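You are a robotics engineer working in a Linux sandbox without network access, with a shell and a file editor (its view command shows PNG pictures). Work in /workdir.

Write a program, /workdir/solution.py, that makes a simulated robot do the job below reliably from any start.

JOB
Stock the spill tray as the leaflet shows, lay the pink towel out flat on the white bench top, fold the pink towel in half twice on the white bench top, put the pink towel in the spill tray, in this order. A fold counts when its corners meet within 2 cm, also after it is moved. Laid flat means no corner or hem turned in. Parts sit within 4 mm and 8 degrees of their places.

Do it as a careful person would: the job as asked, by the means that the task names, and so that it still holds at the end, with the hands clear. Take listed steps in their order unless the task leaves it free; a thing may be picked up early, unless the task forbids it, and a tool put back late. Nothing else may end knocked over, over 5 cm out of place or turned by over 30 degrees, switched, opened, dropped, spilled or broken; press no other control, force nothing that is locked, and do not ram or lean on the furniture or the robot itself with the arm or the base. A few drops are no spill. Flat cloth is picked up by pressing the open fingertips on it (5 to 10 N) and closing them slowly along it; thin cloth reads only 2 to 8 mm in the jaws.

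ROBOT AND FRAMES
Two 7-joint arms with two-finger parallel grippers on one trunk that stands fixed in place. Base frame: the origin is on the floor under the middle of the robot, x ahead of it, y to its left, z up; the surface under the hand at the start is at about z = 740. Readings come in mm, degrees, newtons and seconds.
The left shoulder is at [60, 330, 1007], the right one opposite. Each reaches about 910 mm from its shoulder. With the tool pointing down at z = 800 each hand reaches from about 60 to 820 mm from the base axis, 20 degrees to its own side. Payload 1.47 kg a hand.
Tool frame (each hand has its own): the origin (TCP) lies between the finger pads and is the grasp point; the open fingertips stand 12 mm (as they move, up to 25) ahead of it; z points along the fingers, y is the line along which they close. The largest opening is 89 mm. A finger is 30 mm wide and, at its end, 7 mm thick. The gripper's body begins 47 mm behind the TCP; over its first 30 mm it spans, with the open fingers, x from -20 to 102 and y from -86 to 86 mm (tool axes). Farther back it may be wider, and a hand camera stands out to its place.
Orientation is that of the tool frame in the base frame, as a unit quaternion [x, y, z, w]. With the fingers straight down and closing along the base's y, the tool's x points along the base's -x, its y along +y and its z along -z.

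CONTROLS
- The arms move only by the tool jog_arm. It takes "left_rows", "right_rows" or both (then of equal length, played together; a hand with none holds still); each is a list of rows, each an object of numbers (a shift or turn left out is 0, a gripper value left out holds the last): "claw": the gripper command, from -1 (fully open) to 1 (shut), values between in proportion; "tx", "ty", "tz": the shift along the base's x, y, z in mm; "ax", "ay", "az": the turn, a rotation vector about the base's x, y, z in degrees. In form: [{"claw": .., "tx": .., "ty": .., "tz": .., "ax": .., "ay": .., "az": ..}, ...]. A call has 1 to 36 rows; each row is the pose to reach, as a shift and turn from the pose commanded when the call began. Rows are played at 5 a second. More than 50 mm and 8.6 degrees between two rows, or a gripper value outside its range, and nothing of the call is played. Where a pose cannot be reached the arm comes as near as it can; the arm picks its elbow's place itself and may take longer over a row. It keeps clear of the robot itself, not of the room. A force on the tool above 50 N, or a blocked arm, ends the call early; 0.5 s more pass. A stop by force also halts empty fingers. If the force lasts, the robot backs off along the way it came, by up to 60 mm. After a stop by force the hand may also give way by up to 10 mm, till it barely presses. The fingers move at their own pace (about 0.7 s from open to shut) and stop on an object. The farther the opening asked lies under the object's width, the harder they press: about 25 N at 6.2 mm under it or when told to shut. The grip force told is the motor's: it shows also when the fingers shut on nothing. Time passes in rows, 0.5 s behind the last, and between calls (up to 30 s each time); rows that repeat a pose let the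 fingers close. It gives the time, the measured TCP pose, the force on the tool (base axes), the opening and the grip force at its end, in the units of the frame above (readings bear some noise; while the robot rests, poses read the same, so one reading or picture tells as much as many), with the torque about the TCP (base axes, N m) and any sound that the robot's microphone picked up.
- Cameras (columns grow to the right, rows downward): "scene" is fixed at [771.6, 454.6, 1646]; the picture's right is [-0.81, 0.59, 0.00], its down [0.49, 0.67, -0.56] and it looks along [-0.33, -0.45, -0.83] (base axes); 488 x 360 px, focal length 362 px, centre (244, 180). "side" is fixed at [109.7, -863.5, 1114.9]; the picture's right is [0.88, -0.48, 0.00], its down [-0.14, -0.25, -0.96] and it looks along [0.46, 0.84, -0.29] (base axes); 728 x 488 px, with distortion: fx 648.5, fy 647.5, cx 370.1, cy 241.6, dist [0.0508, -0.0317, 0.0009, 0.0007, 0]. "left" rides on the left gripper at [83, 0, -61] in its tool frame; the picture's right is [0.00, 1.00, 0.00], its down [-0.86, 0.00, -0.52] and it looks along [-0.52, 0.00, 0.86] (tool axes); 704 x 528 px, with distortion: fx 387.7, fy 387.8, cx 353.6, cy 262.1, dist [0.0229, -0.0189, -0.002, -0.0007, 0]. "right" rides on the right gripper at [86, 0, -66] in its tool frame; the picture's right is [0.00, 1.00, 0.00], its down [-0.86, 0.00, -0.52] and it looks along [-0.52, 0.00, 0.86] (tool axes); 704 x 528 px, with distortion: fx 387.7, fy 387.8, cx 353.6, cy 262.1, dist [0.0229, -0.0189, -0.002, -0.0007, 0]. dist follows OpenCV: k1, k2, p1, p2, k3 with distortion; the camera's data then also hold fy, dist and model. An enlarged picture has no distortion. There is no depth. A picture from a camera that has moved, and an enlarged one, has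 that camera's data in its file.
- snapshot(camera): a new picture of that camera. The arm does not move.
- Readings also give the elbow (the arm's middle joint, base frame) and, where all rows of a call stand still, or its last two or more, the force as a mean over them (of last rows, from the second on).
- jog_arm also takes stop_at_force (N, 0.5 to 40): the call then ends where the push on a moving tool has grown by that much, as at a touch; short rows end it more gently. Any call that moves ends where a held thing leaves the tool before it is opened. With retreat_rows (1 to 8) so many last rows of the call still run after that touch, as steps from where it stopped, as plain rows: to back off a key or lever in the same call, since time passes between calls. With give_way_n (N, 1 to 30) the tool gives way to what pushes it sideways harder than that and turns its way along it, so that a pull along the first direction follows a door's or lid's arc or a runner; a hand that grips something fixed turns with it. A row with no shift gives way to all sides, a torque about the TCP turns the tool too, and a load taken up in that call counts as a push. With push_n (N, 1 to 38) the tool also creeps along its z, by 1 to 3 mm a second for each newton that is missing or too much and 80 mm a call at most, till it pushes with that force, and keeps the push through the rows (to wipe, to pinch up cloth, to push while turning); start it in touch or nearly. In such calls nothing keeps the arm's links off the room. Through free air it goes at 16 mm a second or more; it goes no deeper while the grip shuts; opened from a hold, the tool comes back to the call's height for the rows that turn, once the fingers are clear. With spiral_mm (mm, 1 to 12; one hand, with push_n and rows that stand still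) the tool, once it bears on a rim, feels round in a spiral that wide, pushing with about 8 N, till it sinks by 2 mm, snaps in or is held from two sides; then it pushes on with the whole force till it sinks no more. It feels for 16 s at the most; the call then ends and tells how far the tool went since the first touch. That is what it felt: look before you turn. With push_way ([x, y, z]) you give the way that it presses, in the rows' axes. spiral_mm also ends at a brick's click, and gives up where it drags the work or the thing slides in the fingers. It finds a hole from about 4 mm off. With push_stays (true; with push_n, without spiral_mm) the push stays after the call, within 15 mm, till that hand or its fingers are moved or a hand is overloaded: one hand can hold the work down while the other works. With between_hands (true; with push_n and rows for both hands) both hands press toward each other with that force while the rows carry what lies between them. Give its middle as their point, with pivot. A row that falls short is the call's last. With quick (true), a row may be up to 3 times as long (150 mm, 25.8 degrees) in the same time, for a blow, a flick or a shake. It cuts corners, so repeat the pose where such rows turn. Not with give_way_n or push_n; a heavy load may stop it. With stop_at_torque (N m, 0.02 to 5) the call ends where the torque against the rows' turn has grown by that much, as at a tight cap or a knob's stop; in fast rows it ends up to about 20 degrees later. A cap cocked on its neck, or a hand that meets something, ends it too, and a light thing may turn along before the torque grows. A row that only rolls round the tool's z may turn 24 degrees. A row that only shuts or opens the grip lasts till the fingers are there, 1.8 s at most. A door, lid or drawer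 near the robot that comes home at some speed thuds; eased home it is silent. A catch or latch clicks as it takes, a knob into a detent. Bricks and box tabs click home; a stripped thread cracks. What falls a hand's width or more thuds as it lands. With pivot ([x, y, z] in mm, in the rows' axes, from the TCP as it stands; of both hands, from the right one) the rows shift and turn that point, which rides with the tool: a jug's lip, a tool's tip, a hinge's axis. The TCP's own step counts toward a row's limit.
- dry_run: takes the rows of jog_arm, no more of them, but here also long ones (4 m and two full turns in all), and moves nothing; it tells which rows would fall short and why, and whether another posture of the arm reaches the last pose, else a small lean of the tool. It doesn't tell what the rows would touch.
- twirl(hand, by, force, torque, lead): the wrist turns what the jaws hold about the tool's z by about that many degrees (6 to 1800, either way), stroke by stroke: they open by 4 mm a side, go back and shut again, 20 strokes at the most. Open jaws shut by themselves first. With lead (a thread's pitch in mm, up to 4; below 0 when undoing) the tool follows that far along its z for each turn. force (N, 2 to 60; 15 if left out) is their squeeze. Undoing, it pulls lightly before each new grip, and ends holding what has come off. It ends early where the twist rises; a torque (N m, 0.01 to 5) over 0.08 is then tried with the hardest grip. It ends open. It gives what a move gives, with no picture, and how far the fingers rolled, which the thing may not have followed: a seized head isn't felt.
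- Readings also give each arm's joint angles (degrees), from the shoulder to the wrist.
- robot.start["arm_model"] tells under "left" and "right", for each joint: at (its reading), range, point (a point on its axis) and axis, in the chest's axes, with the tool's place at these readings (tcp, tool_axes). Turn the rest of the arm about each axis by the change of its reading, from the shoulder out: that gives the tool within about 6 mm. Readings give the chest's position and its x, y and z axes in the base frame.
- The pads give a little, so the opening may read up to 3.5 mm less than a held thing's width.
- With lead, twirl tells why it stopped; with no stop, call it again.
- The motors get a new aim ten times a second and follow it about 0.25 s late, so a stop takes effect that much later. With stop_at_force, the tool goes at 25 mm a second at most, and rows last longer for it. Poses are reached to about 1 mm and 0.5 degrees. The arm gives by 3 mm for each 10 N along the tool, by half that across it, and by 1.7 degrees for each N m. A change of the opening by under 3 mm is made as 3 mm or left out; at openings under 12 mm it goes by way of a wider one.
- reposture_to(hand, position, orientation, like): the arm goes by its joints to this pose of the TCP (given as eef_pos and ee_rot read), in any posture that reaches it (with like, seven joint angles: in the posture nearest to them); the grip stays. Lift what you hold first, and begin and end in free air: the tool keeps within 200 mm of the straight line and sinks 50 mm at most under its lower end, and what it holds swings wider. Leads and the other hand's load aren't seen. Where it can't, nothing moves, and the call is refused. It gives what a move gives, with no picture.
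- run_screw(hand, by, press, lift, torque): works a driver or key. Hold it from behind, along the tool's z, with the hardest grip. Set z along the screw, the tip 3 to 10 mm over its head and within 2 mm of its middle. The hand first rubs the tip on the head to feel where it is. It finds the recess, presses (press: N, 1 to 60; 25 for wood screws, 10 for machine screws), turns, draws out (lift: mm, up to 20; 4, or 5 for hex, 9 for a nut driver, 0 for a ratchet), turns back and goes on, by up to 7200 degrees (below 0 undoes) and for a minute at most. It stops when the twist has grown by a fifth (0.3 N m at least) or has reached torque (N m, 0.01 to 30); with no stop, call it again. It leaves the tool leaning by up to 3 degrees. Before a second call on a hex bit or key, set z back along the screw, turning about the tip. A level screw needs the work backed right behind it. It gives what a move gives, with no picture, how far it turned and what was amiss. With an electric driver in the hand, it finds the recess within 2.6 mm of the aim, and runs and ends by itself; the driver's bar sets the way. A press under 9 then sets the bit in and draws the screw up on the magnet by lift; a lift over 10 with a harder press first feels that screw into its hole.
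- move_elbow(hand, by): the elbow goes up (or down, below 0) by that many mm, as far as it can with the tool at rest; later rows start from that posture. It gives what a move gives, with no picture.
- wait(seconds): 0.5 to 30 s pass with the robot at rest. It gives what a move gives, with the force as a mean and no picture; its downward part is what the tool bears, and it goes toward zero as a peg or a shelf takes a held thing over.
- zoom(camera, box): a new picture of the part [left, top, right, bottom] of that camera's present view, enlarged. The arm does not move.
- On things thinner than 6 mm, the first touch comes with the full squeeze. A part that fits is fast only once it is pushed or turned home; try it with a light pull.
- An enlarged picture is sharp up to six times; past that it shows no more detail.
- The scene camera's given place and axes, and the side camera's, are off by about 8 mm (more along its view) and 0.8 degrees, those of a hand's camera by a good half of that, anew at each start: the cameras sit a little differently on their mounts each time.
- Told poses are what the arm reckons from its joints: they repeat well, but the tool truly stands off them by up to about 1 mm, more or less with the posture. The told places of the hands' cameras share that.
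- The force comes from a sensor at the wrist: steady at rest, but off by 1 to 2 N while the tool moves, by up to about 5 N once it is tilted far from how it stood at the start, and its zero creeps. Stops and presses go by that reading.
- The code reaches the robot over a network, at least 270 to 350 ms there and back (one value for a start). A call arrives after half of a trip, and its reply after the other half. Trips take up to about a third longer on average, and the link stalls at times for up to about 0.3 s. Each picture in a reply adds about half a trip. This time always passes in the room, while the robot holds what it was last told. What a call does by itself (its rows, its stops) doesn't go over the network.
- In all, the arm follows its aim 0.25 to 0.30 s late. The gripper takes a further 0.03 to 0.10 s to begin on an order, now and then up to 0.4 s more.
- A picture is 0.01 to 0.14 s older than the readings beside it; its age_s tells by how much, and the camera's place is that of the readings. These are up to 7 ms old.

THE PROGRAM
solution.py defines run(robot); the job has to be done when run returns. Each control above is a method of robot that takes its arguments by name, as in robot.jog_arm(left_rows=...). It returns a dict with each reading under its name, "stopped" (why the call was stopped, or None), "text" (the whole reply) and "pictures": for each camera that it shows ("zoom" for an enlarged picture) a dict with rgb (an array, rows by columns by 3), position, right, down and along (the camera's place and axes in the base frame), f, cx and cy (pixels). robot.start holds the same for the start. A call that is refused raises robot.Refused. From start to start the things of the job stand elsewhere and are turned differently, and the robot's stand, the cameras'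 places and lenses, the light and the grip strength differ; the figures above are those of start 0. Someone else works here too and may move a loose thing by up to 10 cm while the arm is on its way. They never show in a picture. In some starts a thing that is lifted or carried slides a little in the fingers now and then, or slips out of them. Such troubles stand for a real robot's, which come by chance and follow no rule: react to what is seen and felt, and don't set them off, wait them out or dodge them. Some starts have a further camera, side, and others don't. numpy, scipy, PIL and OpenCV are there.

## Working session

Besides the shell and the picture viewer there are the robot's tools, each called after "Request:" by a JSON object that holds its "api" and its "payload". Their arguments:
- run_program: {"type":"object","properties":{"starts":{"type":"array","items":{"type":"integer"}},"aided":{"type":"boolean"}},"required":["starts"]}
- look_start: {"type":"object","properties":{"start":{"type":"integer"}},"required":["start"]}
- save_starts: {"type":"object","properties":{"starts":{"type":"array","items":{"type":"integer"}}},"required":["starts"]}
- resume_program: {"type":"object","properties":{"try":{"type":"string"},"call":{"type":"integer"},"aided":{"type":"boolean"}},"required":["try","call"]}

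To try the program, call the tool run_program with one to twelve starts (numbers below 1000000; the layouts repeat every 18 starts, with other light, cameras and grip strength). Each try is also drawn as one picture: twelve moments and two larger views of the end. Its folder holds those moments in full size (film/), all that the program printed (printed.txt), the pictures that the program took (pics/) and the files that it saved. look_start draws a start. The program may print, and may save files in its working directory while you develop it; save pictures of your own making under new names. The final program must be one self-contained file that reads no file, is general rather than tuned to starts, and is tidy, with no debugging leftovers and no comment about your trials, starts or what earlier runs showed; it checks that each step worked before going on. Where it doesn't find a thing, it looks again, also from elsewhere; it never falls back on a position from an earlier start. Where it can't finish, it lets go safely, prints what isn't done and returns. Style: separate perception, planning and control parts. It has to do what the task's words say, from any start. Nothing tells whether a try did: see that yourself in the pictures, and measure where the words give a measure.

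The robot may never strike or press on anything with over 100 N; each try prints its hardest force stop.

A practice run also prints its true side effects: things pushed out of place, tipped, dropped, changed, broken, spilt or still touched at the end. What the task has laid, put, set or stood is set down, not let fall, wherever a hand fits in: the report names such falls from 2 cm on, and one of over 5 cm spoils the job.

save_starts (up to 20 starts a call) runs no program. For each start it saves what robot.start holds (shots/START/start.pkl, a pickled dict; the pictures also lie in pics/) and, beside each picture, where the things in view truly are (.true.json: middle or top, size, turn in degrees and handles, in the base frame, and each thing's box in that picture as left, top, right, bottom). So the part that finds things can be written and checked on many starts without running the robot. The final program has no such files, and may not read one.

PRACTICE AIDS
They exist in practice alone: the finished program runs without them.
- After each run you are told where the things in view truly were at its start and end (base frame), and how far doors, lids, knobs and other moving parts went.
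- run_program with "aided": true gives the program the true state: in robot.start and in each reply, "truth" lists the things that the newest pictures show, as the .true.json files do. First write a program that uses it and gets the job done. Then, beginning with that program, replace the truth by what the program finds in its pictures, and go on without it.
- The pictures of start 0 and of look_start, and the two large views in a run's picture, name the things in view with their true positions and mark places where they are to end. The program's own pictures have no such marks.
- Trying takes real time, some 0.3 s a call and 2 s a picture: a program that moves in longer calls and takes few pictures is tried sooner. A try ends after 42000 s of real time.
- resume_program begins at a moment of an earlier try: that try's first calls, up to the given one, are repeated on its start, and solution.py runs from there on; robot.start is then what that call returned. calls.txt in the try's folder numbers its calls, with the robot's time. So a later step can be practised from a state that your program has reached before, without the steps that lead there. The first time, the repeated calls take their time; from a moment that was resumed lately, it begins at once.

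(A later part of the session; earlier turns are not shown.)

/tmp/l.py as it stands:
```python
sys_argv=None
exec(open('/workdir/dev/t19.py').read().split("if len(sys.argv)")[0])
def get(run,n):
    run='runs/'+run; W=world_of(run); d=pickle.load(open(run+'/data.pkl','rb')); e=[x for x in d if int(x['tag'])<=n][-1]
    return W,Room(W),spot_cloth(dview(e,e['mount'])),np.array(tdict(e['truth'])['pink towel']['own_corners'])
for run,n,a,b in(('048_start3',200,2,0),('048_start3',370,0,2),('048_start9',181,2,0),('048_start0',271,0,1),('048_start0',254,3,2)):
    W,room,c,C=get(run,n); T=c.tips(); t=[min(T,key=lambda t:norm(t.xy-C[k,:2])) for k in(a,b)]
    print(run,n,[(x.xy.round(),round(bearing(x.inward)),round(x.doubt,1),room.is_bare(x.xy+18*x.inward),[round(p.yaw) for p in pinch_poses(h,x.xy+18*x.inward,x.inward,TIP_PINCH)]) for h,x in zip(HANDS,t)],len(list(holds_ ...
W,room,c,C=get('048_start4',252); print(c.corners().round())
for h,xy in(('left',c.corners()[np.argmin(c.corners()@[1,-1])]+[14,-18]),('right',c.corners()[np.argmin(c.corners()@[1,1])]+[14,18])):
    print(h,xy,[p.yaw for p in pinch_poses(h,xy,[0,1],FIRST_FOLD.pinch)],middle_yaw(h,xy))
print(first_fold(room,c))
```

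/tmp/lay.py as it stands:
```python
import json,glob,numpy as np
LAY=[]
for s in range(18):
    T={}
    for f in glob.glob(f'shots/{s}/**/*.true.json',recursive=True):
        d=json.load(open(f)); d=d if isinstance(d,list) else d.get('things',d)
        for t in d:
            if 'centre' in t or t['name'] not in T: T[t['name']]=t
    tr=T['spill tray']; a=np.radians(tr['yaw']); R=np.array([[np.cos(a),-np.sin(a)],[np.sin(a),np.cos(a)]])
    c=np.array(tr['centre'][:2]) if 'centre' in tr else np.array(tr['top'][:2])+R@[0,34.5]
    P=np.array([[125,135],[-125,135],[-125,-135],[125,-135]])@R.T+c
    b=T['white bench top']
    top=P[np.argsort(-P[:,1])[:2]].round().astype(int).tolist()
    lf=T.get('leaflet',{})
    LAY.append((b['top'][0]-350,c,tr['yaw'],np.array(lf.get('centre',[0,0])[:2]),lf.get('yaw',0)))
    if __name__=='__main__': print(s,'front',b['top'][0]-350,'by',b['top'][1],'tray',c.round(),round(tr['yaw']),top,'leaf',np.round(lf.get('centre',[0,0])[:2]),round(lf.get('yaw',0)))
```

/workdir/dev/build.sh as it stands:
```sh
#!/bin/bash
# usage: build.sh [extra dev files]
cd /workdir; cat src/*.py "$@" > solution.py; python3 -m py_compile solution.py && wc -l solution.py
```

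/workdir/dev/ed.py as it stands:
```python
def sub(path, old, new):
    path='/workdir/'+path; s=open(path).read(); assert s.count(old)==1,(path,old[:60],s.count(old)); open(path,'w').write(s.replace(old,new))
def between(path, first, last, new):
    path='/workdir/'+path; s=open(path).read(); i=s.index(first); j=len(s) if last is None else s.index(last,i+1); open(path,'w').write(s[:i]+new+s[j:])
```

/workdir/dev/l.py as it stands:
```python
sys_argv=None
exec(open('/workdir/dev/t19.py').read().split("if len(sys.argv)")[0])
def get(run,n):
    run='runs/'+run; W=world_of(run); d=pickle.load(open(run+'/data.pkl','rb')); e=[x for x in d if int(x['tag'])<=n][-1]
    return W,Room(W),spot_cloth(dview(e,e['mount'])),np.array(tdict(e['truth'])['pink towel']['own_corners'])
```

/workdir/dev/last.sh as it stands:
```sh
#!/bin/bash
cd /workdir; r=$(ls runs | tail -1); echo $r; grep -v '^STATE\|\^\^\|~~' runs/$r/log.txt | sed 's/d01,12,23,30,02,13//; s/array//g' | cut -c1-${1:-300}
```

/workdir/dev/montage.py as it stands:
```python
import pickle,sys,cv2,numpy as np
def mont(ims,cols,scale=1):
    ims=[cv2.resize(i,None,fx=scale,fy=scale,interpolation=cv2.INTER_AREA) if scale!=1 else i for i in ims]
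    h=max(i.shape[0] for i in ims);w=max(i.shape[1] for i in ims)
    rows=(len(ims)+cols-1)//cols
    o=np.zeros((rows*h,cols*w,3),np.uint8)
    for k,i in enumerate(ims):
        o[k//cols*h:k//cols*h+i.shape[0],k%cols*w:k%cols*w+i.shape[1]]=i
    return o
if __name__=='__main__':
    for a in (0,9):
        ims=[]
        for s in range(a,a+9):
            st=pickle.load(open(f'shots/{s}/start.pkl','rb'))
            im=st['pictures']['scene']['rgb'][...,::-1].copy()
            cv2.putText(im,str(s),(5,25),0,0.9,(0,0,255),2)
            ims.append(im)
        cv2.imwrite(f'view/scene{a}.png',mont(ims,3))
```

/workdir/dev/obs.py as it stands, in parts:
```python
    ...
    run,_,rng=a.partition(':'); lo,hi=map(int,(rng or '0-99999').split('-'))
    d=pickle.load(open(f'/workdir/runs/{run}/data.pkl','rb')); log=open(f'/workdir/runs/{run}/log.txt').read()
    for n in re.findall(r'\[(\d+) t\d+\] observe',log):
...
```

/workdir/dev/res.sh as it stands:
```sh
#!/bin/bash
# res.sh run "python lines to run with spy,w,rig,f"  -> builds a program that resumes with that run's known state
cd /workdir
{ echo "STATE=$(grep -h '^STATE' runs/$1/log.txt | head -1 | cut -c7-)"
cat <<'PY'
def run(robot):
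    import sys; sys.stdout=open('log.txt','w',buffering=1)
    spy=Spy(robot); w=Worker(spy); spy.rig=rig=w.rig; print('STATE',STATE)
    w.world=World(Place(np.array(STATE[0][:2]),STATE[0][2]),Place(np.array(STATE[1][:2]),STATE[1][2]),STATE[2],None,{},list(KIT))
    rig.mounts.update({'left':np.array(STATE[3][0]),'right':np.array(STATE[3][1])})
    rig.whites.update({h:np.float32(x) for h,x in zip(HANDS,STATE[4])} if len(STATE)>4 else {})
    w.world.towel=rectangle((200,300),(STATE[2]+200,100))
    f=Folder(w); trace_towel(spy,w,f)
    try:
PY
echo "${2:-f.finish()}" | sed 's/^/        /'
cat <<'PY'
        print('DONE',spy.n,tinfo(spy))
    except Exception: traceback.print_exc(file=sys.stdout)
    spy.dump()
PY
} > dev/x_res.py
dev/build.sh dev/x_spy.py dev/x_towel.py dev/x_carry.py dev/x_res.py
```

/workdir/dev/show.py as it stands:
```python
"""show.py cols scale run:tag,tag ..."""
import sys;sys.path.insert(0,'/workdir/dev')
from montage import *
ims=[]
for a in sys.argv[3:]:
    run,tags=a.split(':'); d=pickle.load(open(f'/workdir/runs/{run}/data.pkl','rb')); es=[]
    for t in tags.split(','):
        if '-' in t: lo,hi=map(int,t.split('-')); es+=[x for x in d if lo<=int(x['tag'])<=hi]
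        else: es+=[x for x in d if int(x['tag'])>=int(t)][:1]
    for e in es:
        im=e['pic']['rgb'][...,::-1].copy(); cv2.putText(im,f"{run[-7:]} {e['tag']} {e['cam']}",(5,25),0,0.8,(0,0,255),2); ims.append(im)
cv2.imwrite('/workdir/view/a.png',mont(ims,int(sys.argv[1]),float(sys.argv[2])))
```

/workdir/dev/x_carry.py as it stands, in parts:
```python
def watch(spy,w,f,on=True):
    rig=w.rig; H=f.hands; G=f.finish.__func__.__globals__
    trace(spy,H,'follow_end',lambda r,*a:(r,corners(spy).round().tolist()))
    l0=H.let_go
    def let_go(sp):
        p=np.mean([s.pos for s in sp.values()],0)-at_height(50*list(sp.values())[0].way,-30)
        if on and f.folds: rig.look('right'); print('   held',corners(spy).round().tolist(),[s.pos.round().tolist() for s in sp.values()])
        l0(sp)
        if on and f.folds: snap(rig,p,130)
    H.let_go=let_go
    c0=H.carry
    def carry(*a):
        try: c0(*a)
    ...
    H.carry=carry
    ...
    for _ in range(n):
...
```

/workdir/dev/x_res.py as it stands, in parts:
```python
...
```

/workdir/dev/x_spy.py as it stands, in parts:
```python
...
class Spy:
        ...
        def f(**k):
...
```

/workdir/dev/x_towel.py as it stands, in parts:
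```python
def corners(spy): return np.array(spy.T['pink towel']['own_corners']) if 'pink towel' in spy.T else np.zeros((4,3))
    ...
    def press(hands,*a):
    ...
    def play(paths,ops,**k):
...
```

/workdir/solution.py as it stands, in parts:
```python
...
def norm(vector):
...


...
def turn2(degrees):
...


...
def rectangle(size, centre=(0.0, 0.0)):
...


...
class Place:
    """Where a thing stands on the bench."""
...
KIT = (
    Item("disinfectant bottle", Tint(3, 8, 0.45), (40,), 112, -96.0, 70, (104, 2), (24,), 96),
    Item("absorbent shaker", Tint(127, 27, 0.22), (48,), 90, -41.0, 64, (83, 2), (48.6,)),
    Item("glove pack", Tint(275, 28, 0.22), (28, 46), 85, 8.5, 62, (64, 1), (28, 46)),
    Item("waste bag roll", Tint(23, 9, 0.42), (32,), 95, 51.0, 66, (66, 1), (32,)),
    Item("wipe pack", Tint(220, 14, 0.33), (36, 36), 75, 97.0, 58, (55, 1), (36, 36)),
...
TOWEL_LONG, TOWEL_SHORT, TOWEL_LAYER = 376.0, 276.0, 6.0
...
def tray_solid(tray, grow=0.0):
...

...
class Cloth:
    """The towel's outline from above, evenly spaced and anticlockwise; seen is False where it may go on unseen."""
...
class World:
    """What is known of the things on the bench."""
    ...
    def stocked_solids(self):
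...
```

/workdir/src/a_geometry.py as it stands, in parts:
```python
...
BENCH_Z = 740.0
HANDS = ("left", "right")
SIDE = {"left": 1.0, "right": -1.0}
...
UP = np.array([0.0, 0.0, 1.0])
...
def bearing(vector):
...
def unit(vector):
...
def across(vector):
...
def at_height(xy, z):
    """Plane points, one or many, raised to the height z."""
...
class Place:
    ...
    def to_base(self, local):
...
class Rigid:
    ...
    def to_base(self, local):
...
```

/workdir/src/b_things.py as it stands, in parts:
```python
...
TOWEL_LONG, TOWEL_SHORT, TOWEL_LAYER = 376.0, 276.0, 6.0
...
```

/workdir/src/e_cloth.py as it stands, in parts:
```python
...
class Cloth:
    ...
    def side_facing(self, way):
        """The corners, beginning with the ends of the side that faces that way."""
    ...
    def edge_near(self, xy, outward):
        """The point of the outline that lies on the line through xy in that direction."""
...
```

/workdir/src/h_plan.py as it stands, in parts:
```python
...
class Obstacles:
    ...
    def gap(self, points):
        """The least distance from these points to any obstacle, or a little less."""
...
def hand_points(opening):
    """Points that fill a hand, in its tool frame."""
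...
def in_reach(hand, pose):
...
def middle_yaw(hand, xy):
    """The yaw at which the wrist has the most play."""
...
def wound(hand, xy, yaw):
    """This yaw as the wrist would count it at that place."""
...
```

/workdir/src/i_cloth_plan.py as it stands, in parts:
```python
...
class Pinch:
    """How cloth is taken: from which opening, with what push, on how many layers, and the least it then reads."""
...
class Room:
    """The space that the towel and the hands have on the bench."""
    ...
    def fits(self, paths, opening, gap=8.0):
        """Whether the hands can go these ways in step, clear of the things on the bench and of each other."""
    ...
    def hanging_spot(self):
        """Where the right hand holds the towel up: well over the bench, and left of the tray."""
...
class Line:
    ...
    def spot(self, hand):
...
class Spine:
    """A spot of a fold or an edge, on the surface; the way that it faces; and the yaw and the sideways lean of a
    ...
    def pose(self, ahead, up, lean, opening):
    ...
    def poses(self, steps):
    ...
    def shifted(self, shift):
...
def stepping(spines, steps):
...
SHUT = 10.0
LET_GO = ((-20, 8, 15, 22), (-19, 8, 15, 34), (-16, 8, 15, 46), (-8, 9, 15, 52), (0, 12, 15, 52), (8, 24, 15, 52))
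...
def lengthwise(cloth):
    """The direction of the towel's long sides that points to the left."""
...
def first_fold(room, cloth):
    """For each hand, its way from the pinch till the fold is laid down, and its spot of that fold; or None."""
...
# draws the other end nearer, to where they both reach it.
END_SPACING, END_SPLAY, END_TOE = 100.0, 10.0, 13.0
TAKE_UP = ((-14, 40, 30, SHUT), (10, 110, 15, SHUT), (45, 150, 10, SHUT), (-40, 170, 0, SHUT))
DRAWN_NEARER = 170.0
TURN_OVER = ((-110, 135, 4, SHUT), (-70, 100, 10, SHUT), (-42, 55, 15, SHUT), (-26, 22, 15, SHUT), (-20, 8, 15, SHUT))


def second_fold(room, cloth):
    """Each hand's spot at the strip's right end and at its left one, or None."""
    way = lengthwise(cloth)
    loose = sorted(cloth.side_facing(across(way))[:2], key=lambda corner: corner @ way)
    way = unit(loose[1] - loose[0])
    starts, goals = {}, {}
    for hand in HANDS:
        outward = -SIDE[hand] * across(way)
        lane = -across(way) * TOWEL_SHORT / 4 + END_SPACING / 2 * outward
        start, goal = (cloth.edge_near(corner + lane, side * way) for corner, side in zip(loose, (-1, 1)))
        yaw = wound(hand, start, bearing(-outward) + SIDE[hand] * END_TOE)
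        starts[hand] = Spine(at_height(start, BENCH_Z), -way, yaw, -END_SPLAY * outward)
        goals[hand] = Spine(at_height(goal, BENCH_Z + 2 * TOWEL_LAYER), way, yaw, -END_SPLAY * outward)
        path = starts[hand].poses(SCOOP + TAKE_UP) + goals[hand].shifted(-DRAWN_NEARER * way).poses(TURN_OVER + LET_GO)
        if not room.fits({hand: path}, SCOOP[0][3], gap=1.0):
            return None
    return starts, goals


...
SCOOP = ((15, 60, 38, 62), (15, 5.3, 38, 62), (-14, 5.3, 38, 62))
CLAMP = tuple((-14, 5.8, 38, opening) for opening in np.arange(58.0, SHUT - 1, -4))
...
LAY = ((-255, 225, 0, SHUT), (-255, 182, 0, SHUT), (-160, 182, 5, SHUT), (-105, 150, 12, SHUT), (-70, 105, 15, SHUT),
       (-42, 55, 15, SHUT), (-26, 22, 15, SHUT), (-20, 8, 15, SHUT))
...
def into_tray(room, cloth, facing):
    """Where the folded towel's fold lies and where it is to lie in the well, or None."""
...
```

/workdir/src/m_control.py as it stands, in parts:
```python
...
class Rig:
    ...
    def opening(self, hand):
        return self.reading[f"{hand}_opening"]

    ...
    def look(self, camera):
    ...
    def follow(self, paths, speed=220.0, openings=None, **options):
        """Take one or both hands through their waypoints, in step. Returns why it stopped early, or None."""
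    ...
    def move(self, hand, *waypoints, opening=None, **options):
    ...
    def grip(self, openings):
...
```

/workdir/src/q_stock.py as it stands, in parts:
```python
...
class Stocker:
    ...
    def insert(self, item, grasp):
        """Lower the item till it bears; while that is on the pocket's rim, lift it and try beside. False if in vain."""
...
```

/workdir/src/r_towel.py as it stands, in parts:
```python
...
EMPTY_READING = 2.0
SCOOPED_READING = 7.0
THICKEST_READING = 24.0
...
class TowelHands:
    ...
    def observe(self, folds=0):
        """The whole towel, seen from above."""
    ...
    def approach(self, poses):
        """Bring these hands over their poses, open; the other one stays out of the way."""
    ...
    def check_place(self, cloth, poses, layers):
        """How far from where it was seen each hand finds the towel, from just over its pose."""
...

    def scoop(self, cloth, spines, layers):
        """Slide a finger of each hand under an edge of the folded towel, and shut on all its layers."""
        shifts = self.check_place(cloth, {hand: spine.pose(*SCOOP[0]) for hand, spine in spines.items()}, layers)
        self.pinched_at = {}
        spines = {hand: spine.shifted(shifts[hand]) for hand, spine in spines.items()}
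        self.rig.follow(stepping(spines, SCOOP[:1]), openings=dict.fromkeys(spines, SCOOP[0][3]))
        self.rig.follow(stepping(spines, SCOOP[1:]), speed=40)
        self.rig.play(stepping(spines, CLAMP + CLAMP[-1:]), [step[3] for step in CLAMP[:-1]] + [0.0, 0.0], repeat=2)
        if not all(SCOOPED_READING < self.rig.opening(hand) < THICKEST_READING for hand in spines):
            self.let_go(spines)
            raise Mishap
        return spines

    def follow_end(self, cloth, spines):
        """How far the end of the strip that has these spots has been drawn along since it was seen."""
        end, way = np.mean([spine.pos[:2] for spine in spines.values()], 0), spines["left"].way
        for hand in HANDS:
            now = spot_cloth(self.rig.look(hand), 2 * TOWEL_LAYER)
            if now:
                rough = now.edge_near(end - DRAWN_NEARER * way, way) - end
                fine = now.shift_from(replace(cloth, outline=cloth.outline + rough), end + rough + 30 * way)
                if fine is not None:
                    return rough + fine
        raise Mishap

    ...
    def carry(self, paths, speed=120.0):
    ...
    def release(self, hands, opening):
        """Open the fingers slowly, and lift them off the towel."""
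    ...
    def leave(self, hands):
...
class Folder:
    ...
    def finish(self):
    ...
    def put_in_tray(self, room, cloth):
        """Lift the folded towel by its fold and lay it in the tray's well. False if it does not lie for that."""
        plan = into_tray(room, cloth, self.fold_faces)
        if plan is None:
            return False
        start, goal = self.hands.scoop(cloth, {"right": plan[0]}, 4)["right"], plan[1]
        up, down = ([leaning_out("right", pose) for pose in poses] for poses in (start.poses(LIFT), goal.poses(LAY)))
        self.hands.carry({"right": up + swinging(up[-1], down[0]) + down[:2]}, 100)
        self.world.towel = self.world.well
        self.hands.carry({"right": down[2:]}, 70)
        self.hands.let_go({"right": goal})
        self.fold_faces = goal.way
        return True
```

Request:
{"api": "resume_program", "payload": {"try": "048_start10", "call": 335, "aided": true}}

```text
start 10: the program ran to its end; ended at 817 s after 19 calls; force stops 0; side effects: none; picture: runs/059_start10/film.png
truly, at the start (base frame, mm): spill tray middle [552.0, -402.0, 756.0], turned 26.0 degrees; disinfectant bottle middle [763.0, 202.0, 796.0], turned -31.0 degrees; absorbent shaker middle [660.0, 171.0, 785.0], turned 12.0 degrees; glove pack middle [433.0, 369.0, 782.0], turned -27.0 degrees; waste bag roll middle [824.0, 286.0, 787.0], turned -118.0 degrees; wipe pack middle [688.0, 39.0, 777.0], turned -21.0 degrees; pink towel middle [449.0, -66.0, 760.0], its own corners [[476.0, -41.0, 743.0], [507.0, -177.0, 743.0], [361.0, -170.0, 743.0], [433.0, -14.0, 794.0]], 32% lying open; white bench top top [678.0, -130.0, 740.0], turned -90.0 degrees; spill tray top [566.0, -433.0, 744.0], turned 26.0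 degrees
truly, at the end (base frame, mm): spill tray middle [552.0, -402.0, 756.0], turned 26.0 degrees; disinfectant bottle middle [423.0, -354.0, 800.0], turned -64.0 degrees; absorbent shaker middle [472.0, -332.0, 789.0], turned -24.0 degrees; glove pack middle [517.0, -309.0, 786.0], turned -154.0 degrees; waste bag roll middle [554.0, -291.0, 791.0], turned -152.0 degrees; wipe pack middle [596.0, -272.0, 781.0], turned -65.0 degrees; pink towel middle [453.0, 124.0, 746.0], its own corners [[384.0, 310.0, 743.0], [402.0, -66.0, 743.0], [398.0, -64.0, 749.0], [376.0, 308.0, 749.0]], 51% lying open; white bench top top [678.0, -130.0, 740.0], turned -90.0 degrees; spill tray top [566.0, -433.0, 744.0], turned 26.0 degrees
```

```bash
cd /workdir && dev/last.sh
```

```text
059_start10
  [2 t761] observe f0 cover 1.02 mid [506 133] ang 0 sides [375 273 377 276] mis [3 9 1] dbt 2.3 | open 1.00 top 747 z[2, 4, 0, 0]  [373, 275, 376, 274, 463, 464]
   has_folds 0 True
[2] AIM [[502.0, 249.0], [504.0, 19.0]]
  [10] take {'left': '3@150', 'right': '2@151'} {'l': ([1, 0], 4.4), 'r': ([-1, 2], 6.4)}
  [14 t804] let_go 
  [19 t816] observe f1 cover 0.50 mid [454 123] ang 3 sides [372 138 373 137] mis [7 7 2] dbt 1.8 | open 0.51 top 761 z[0, 0, 6, 6]  [376, 4, 372, 8, 374, 374] REL [[4, 2], [8, -2]]
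   has_folds 1 True
NO PLAN
DONE 19 open 0.51 top 761 z[0, 0, 6, 6]  [376, 4, 372, 8, 374, 374]
REAL 149 {'jog_arm': 137, 'snapshot': 4, 'reposture_to': 8} 4 pics
```

```bash
cd /workdir && cat dev/t19.py | head -30; python - <<'E'
exec(open('dev/l.py').read())
W,room,cloth,c=get('059_start10',19)
way = lengthwise(cloth)
loose = sorted(cloth.side_facing(across(way))[:2], key=lambda corner: corner @ way)
way = unit(loose[1] - loose[0]); print(loose,way)
for hand in HANDS:
    outward = -SIDE[hand] * across(way)
    lane = -across(way) * TOWEL_SHORT / 4 + END_SPACING / 2 * outward
    start, goal = (cloth.edge_near(corner + lane, side * way) for corner, side in zip(loose, (-1, 1)))
    yaw = wound(hand, start, bearing(-outward) + SIDE[hand] * END_TOE)
    S = Spine(at_height(start, BENCH_Z), -way, yaw, -END_SPLAY * outward)
    G = Spine(at_height(goal, BENCH_Z + 2 * TOWEL_LAYER), way, yaw, -END_SPLAY * outward)
    for p in S.poses(SCOOP + TAKE_UP) + G.shifted(-DRAWN_NEARER * way).poses(TURN_OVER + LET_GO):
        print(hand,p.pos.round(),round(p.yaw-middle_yaw(hand,p.pos)),in_reach(hand,p),round(room.obstacles.gap(p.to_base(hand_points(62)))))
E
```

```text
"""offline: the spreading decision at each recorded observation"""
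exec(open('/workdir/dev/t15.py').read().split("if __name__=='__main__':\n  for run")[0])
def decide(W,e):
    v=dview(e,e['mount']); c=spot_cloth(v); C=np.array(tdict(e['truth'])['pink towel']['own_corners']); room=Room(W); t0=time.time()
    wh=lambda p:'%d@%d'%(np.linalg.norm(C[:,:2]-p[:2],axis=1).argmin(),np.linalg.norm(C[:,:2]-p[:2],axis=1).min())
    pairs=ranked_pairs(c,[]); out=['%.2f'%c.cover,' '.join('%s:%.1f'%(wh(t.xy),t.doubt) for t in ranked_tips(c,[])[:3])]
    if pairs:
        h=choose_hold(room,c,[]); out+=['| %.1f'%pairs[0].doubt,[wh(t.xy) for t in pairs[0].tips],'hold',h and ([wh(p.pos) for p in h.pinches.values()],h.side,round(h.line.way),round(h.line.span))]
    return out+['%.1fs'%(time.time()-t0)]
if len(sys.argv)>1:
  for run in sys.argv[1:]:
    run='runs/'+run; W=world_of(run); d=pickle.load(open(run+'/data.pkl','rb'))
    for n in re.findall(r'\[(\d+) t\d+\] observe f0',open(run+'/log.txt').read())[:22]: print(n,*decide(W,[x for x in d if int(x['tag'])<=int(n)][-1]))
else:
  for run in sorted(glob.glob('runs/027_start*'))+['runs/026_start%d'%k for k in (1,3,4,6,12)]:
    print(run[-7:],*decide(world_of(run),pickle.load(open(run+'/data.pkl','rb'))[-2]))
[array([396.62, -66.85]), array([373.  , 310.12])] [-0.06  1.  ]
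left [512. -66. 835.] 69 False 71
left [512. -66. 780.] 69 False 45
left [510. -37. 780.] 67 False 60
left [518. -56. 804.] 67 False 74
left [519. -74. 875.] 67 True 97
left [ 522. -106.  915.] 69 False 97
left [516. -17. 935.] 62 True 161
left [515.  34. 912.] 57 True 198
left [512.  77. 877.] 53 True 233
left [510. 107. 832.] 50 True 216
left [509. 123. 799.] 48 True 206
left [509. 129. 785.] 47 True 210
left [511. 123. 786.] 48 True 207
left [512. 118. 786.] 48 True 202
left [513. 115. 786.] 49 True 199
left [514. 120. 787.] 48 True 204
left [513. 128. 790.] 47 True 208
left [513. 136. 802.] 46 True 216
right [420. -72. 835.] 123 True 80
right [420. -72. 780.] 123 True 63
right [418. -43. 780.] 120 True 75
right [412. -63. 804.] 123 True 92
right [413. -81. 875.] 126 True 122
right [ 415. -113.  915.] 130 True 121
right [410. -24. 935.] 121 True 203
right [404.  29. 912.] 117 True 242
right [402.  71. 877.] 114 True 288
right [400. 101. 832.] 112 True 325
right [399. 117. 799.] 111 True 340
right [398. 123. 785.] 111 True 345
right [397. 117. 786.] 111 True 340
right [397. 112. 786.] 111 True 336
right [396. 109. 786.] 111 True 334
right [395. 114. 787.] 111 True 338
right [394. 122. 790.] 110 True 346
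right [394. 130. 802.] 110 True 353
```

```bash
cd /workdir && cp /tmp/lay.py dev/lay.py && python - <<'E'
exec(open('dev/ed.py').read())
P='src/i_cloth_plan.py'
between(P,'        return np.array([max(self.world.front_x + 215, 470.0),','\n\ndef least_distance','''        right_end = max([0.0, tray_solid(self.world.tray)[:, 1].max() + 110]
                        + [solid[:, 1].max() + 185 for solid in self.world.stocked_solids()])
        return np.array([max(self.world.front_x + 178, 450.0), right_end + TOWEL_LONG / 2])
''')
E
dev/build.sh; cat > dev/feas.py <<'E'
import os,sys; os.chdir('/workdir')
exec(open('solution.py').read().split('import pickle')[0])
__name__='x'; exec(open('dev/lay.py').read())
def synth(c,size,ang):
    R=rectangle(size)@turn2(ang).T+c; pts=np.vstack([np.linspace(R[i],R[(i+1)%4],int(norm(R[i]-R[(i+1)%4])/2),endpoint=False) for i in range(4)])
    return Cloth(pts,np.ones(len(pts),bool))
def world(s):
    fr,c,yaw,lc,ly=LAY[s]
    if not lc.any(): lc,ly=np.array([fr+520,c[1]+60]),-92
    return World(Place(c,yaw),Place(lc,ly),fr-10,None,{},list(KIT))
for s in range(18):
    W=world(s); room=Room(W); spot=room.folding_spot; out=[]
    for dx,dy,a in ((0,0,0),(10,-12,5),(10,12,-5),(-10,-12,-5),(-10,12,5)):
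        cl=synth(spot+[-81+dx,dy],(138,376),a); p=second_fold(room,cl)
        pk=synth(spot+[-81+dx,dy+94-DRAWN_NEARER],(142,192),a)
        out.append(('F' if p else '-')+('T' if into_tray(room,pk,np.array([0,-1.])) else '-'))
    flat=synth(np.array([W.front_x+165,room.hanging_spot[1]+167]),(276,376),0)
    print(s,W.front_x,spot.round(),out,first_fold(room,flat) is not None)
E
python dev/feas.py
```

```text
2374 solution.pyTraceback (most recent call last):
  File "/workdir/dev/feas.py", line 16, in <module>
    out.append(('F' if p else '-')+('T' if into_tray(room,pk,np.array([0,-1.])) else '-'))
                                           ~~~~~~~~~^^^^^^^^^^^^^^^^^^^^^^^^^^^
  File "<string>", line 1593, in into_tray
TypeError: can only concatenate list (not "tuple") to list
```

```bash
cd /workdir && grep -n "LAY\b\|^LAY\|LAY =" dev/lay.py | head; sed -i 's/\bLAY\b/LAYOUTS/g' dev/lay.py dev/feas.py; python dev/feas.py
```

```text
2:LAY=[]
15:    LAY.append((b['top'][0]-350,c,tr['yaw'],np.array(lf.get('centre',[0,0])[:2]),lf.get('yaw',0)))
0 268.0 [450. 200.] ['FT', 'FT', 'FT', 'FT', 'FT'] True
1 268.0 [450. 246.] ['FT', 'FT', 'FT', 'FT', 'FT'] True
2 218.0 [450. 265.] ['FT', 'FT', '-T', 'FT', 'FT'] True
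3 218.0 [450. 188.] ['FT', 'FT', 'FT', 'FT', 'FT'] True
4 218.0 [450. 236.] ['FT', 'FT', 'FT', 'FT', 'FT'] True
5 318.0 [496. 188.] ['FT', 'FT', 'FT', 'FT', 'FT'] True
6 218.0 [450. 217.] ['FT', 'FT', 'FT', 'FT', 'FT'] True
7 318.0 [496. 188.] ['FT', 'FT', 'FT', 'FT', 'FT'] True
8 318.0 [496. 188.] ['FT', 'FT', 'FT', 'FT', 'FT'] True
9 318.0 [496. 188.] ['FT', 'FT', 'FT', 'FT', 'FT'] True
10 318.0 [496. 188.] ['FT', 'FT', 'FT', 'FT', 'FT'] True
11 218.0 [450. 188.] ['FT', 'FT', 'FT', 'FT', 'FT'] True
12 218.0 [450. 188.] ['FT', 'FT', 'FT', 'FT', 'FT'] True
13 218.0 [450. 188.] ['FT', 'FT', 'FT', 'FT', 'FT'] True
14 268.0 [450. 224.] ['FT', 'FT', 'FT', 'FT', 'FT'] True
15 318.0 [496. 188.] ['FT', 'FT', 'FT', 'FT', 'FT'] True
16 218.0 [450. 196.] ['FT', 'FT', 'FT', 'FT', 'FT'] True
17 218.0 [450. 234.] ['FT', 'FT', 'FT', 'FT', 'FT'] True
```

```bash
cd /workdir && sed -i 's/front_x + 178, 450.0)/front_x + 178, 435.0)/' src/i_cloth_plan.py && dev/res.sh 048_start10 "watch(spy,w,f); steps(f,3)" && python dev/feas.py | grep -e '-' 
```

```text
2541 solution.py
2 218.0 [435. 265.] ['FT', 'FT', '-T', 'FT', 'FT'] True
```

Request:
{"api": "resume_program", "payload": {"try": "048_start10", "call": 335, "aided": true}}

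```text
start 10: the program ran to its end; ended at 840 s after 29 calls; force stops 0; side effects: spill towel is still touched; picture: runs/060_start10/film.png
truly, at the start (base frame, mm): spill tray middle [552.0, -402.0, 756.0], turned 26.0 degrees; disinfectant bottle middle [763.0, 202.0, 796.0], turned -31.0 degrees; absorbent shaker middle [660.0, 171.0, 785.0], turned 12.0 degrees; glove pack middle [433.0, 369.0, 782.0], turned -27.0 degrees; waste bag roll middle [824.0, 286.0, 787.0], turned -118.0 degrees; wipe pack middle [688.0, 39.0, 777.0], turned -21.0 degrees; pink towel middle [449.0, -66.0, 760.0], its own corners [[476.0, -41.0, 743.0], [507.0, -177.0, 743.0], [361.0, -170.0, 743.0], [433.0, -14.0, 794.0]], 32% lying open; white bench top top [678.0, -130.0, 740.0], turned -90.0 degrees; spill tray top [566.0, -433.0, 744.0], turned 26.0 degrees
truly, at the end (base frame, mm): spill tray middle [552.0, -402.0, 756.0], turned 26.0 degrees; disinfectant bottle middle [423.0, -354.0, 800.0], turned -64.0 degrees; absorbent shaker middle [472.0, -332.0, 789.0], turned -24.0 degrees; glove pack middle [517.0, -309.0, 786.0], turned -154.0 degrees; waste bag roll middle [554.0, -291.0, 791.0], turned -152.0 degrees; wipe pack middle [596.0, -272.0, 781.0], turned -65.0 degrees; pink towel middle [413.0, 180.0, 747.0], its own corners [[343.0, 364.0, 743.0], [364.0, 17.0, 743.0], [360.0, 12.0, 753.0], [335.0, 361.0, 749.0]], 49% lying open; white bench top top [678.0, -130.0, 740.0], turned -90.0 degrees; spill tray top [566.0, -433.0, 744.0], turned 26.0 degrees
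```

```bash
cd /workdir && dev/last.sh
```

```text
060_start10
  [2 t761] observe f0 cover 1.02 mid [506 133] ang 0 sides [375 273 377 276] mis [3 9 1] dbt 2.3 | open 1.00 top 747 z[2, 4, 0, 0]  [373, 275, 376, 274, 463, 464]
   has_folds 0 True
[2] AIM [[502.0, 249.0], [504.0, 19.0]]
  [10] take {'left': '3@150', 'right': '2@151'} {'l': ([0, 0], 4.4), 'r': ([-1, -2], 6.8)}
  [14 t803] let_go 
  [19 t814] observe f1 cover 0.50 mid [416 182] ang 3 sides [373 138 370 138] mis [ 9 10  3] dbt 2.1 | open 0.51 top 762 z[0, 0, 6, 7]  [375, 3, 374, 7, 375, 374] REL [[3, 0], [7, -1]]
   has_folds 1 True
  [27] scoop {'l': (5.2, np.float64(1.0)), 'r': (8.4, np.float64(4.7))}
   held [[343.0, 364.0, 743.0], [364.0, 17.0, 743.0], [360.0, 12.0, 753.0], [335.0, 361.0, 749.0]] [[479.0, 2.0, 740.0], [382.0, -5.0, 740.0]]
Traceback (most recent call last):
  File "solution.py", line 2538, in run
    watch(spy,w,f); steps(f,3)
  File "solution.py", line 2526, in steps
    if not {0:f.fold_once,1:f.fold_again,2:f.put_in_tray}[f.folds](Room(f.world),cloth): print('NO PLAN'); return
  File "solution.py", line 2349, in fold_again
    self.hands.carry(stepping(self.hands.scoop(cloth, starts, 2), TAKE_UP), 70)
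  File "solution.py", line 2167, in scoop
    self.let_go(spines)
  File "solution.py", line 2514, in let_go
    l0(sp)
  File "solution.py", line 2406, in g
    r=f(*a,**k); print('  [%d t%d] %s'%(spy.n,spy.reading['time'],name),show(r,*a,**k)); return r
  File "solution.py", line 2185, in let_go
    self.rig.play(stepping(spines, LET_GO), [step[3] for step in LET_GO], repeat=2)
  File "solution.py", line 2477, in play
    pl(paths,ops,**k)
  File "solution.py", line 1688, in play
    self.call("jog_arm", **{f"{hand}_rows": [self.row(self.pose(hand), pose, opening)
  File "solution.py", line 1624, in call
    reply = getattr(self.robot, control)(**arguments)
  File "solution.py", line 2388, in f
    t0=time.time(); r=getattr(self._r,name)(**k); self.n+=1; self._note(r); self.real[name]=self.real.get(name,0)+time.time()-t0
Refused: row 1 steps farther than a row can; nothing moved
REAL 185 {'jog_arm': 166, 'snapshot': 8, 'reposture_to': 9} 7 pics
```

```bash
cd /workdir && python dev/show.py 3 0.55 060_start10:23-29
```

```text
(no output)
```

View /workdir/view/a.png

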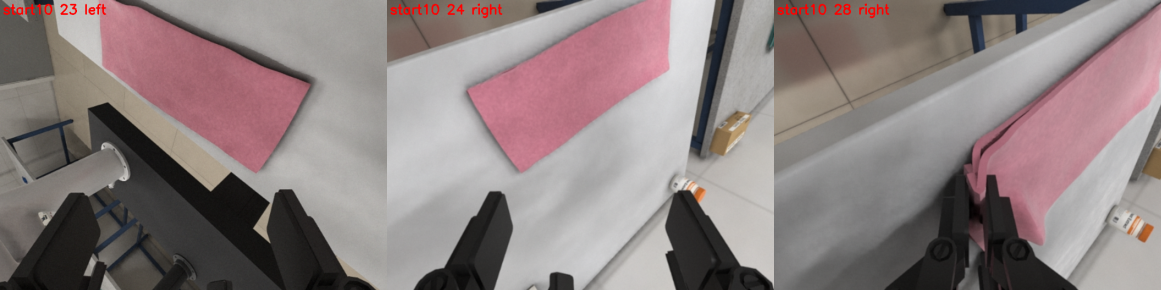

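```bash
cd /workdir && cat >> dev/x_carry.py <<'E'
def pinches(spy,w,f,variants):
    rig=w.rig; H=f.hands; G=f.finish.__func__.__globals__
    for take,push in variants:
        room=Room(w.world); room.fits=lambda *a,**k:True
        cloth=H.observe(1); starts,goals=second_fold(room,cloth)
        P={h:s.pose(*take) for h,s in starts.items()}
        H.approach(P); op=take[3]
        rig.follow({h:[p.shifted(20*UP),p] for h,p in P.items()},100,openings=dict.fromkeys(P,op))
        rig.press(P,[op]*6+list(np.arange(op-4,11.9,-4))+[0.]*4,push); rig.grip(dict.fromkeys(P,0.))
        print('VAR',take,push,[(rig.opening(h),(rig.pose(h).pos-P[h].pos).round(1)) for h in P])
        rig.follow({h:[rig.pose(h).shifted(45*UP)] for h in P},60)
        rig.look('right'); rig.look('left'); print('   ',[rig.opening(h) for h in P],corners(spy).round().tolist(),rig.pose('right').pos)
        rig.follow({h:[rig.pose(h).shifted([0,-4,-38])] for h in P},60); H.release(P,50)
E
dev/res.sh 048_start10 "Room.folding_spot=np.array([496.,215]); cloth=f.hands.observe(0); f.folds=0; f.fold_once(Room(w.world),cloth)
pinches(spy,w,f,[((26,4,14,52),7),((10,5,12,56),8),((16,4,18,46),7),((8,5,12,42),7)])"
```

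```text
2555 solution.py
```

Request:
{"api": "resume_program", "payload": {"try": "048_start10", "call": 335, "aided": true}}

```text
start 10: the program ran to its end; ended at 989 s after 82 calls; force stops 0; side effects: none; picture: runs/061_start10/film.png
truly, at the start (base frame, mm): spill tray middle [552.0, -402.0, 756.0], turned 26.0 degrees; disinfectant bottle middle [763.0, 202.0, 796.0], turned -31.0 degrees; absorbent shaker middle [660.0, 171.0, 785.0], turned 12.0 degrees; glove pack middle [433.0, 369.0, 782.0], turned -27.0 degrees; waste bag roll middle [824.0, 286.0, 787.0], turned -118.0 degrees; wipe pack middle [688.0, 39.0, 777.0], turned -21.0 degrees; pink towel middle [449.0, -66.0, 760.0], its own corners [[476.0, -41.0, 743.0], [507.0, -177.0, 743.0], [361.0, -170.0, 743.0], [433.0, -14.0, 794.0]], 32% lying open; white bench top top [678.0, -130.0, 740.0], turned -90.0 degrees; spill tray top [566.0, -433.0, 744.0], turned 26.0 degrees
truly, at the end (base frame, mm): spill tray middle [552.0, -402.0, 756.0], turned 26.0 degrees; disinfectant bottle middle [423.0, -354.0, 800.0], turned -64.0 degrees; absorbent shaker middle [472.0, -332.0, 789.0], turned -24.0 degrees; glove pack middle [517.0, -309.0, 786.0], turned -154.0 degrees; waste bag roll middle [554.0, -291.0, 791.0], turned -152.0 degrees; wipe pack middle [596.0, -272.0, 781.0], turned -65.0 degrees; pink towel middle [418.0, 158.0, 746.0], its own corners [[341.0, 337.0, 743.0], [372.0, -24.0, 744.0], [364.0, -33.0, 752.0], [336.0, 337.0, 750.0]], 51% lying open; white bench top top [678.0, -130.0, 740.0], turned -90.0 degrees; spill tray top [566.0, -433.0, 744.0], turned 26.0 degrees
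```

```bash
cd /workdir && dev/last.sh; cat > dev/held.py <<'E'
"""held.py cols scale RUN [lo-hi]: hand pictures taken with shut fingers"""
import sys;sys.path.insert(0,'/workdir/dev')
from montage import *
ims=[]
for a in sys.argv[3:]:
  run,_,rng=a.partition(':'); lo,hi=map(int,(rng or '0-99999').split('-'))
  for e in pickle.load(open(f'/workdir/runs/{run}/data.pkl','rb')):
    if e['cam'] in('left','right') and e['reading'][e['cam']+'_opening']<25 and lo<=int(e['tag'])<=hi:
        im=e['pic']['rgb'][120:470,170:570,::-1].copy(); cv2.putText(im,f"{e['tag']} {e['cam']}",(5,25),0,0.8,(0,0,255),2); ims.append(im)
cv2.imwrite('/workdir/view/a.png',mont(ims,int(sys.argv[1]),float(sys.argv[2])))
E
python dev/held.py 4 0.7 $(ls runs | tail -1)
```

```text
061_start10
  [2 t761] observe f0 cover 1.02 mid [506 133] ang 0 sides [375 273 377 276] mis [3 9 1] dbt 2.3 | open 1.00 top 747 z[2, 4, 0, 0]  [373, 275, 376, 274, 463, 464]
[2] AIM [[502.0, 249.0], [504.0, 19.0]]
  [10] take {'left': '3@150', 'right': '2@151'} {'l': ([0, 0], 4.4), 'r': ([0, -1], 6.0)}
  [14 t803] let_go 
  [19 t814] observe f1 cover 0.50 mid [414 208] ang 3 sides [374 136 370 139] mis [9 8 2] dbt 2.0 | open 0.51 top 760 z[0, 0, 5, 8]  [376, 9, 373, 5, 373, 377] REL [[9, 3], [5, 0]]
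VAR (26, 4, 14, 52) 7 [(7.2, ([-1.3,  0.3, -1.8])), (4.0, ([ 4.1,  4.3, -1. ]))]
    [3.2, 3.6] [[340.0, 377.0, 743.0], [372.0, 22.0, 787.0], [363.0, 21.0, 799.0], [335.0, 376.0, 751.0]] [384.6  14.  809.5]
  [36 t858] observe f1 cover 0.51 mid [415 193] ang 4 sides [375 137 376 139] mis [4 4 1] dbt 1.4 | open 0.51 top 759 z[0, 3, 10, 8]  [373, 10, 373, 5, 373, 373] REL [[10, -1], [5, 0]]
VAR (10, 5, 12, 56) 8 [(7.6, ([-0.3,  0.1, -1.5])), (7.2, ([ 2.5,  3. , -1.9]))]
    [4.8, 6.8] [[341.0, 363.0, 743.0], [376.0, 19.0, 797.0], [364.0, 18.0, 811.0], [336.0, 363.0, 751.0]] [382.2  16.4 810.2]
  [53 t902] observe f1 cover 0.51 mid [416 180] ang 3 sides [374 136 375 138] mis [5 5 2] dbt 1.7 | open 0.51 top 759 z[0, 2, 6, 8]  [372, 9, 372, 5, 372, 372] REL [[9, -1], [5, 0]]
VAR (16, 4, 18, 46) 7 [(6.4, ([-1.9,  1.3, -3.8])), (5.6, ([ 2.8,  3.6, -4.6]))]
    [5.2, 4.8] [[342.0, 354.0, 743.0], [372.0, 2.0, 787.0], [363.0, 3.0, 802.0], [338.0, 354.0, 750.0]] [384.1  -8.  809.2]
  [70 t956] observe f1 cover 0.50 mid [418 171] ang 3 sides [372 138 375 139] mis [7 4 3] dbt 2.0 | open 0.51 top 759 z[0, 5, 14, 7]  [368, 8, 370, 4, 370, 369] REL [[8, -2], [4, 0]]
VAR (8, 5, 12, 42) 7 [(6.4, ([-1.1,  1.4, -2.9])), (6.8, ([ 3.2,  2.4, -3.2]))]
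    [4.8, 4.4] [[341.0, 337.0, 743.0], [374.0, -6.0, 795.0], [366.0, -8.0, 813.0], [336.0, 336.0, 750.0]] [380.8 -10.  810.3]
DONE 82 open 0.51 top 759 z[0, 1, 9, 7]  [362, 12, 371, 5, 370, 362]
REAL 576 {'jog_arm': 524, 'snapshot': 29, 'reposture_to': 23} 15 pics
```

View /workdir/view/a.png

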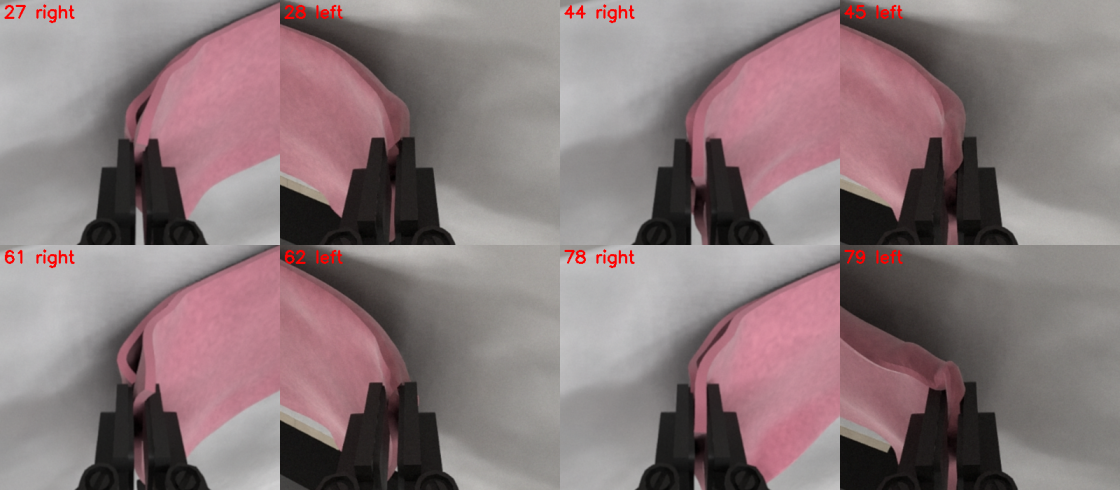

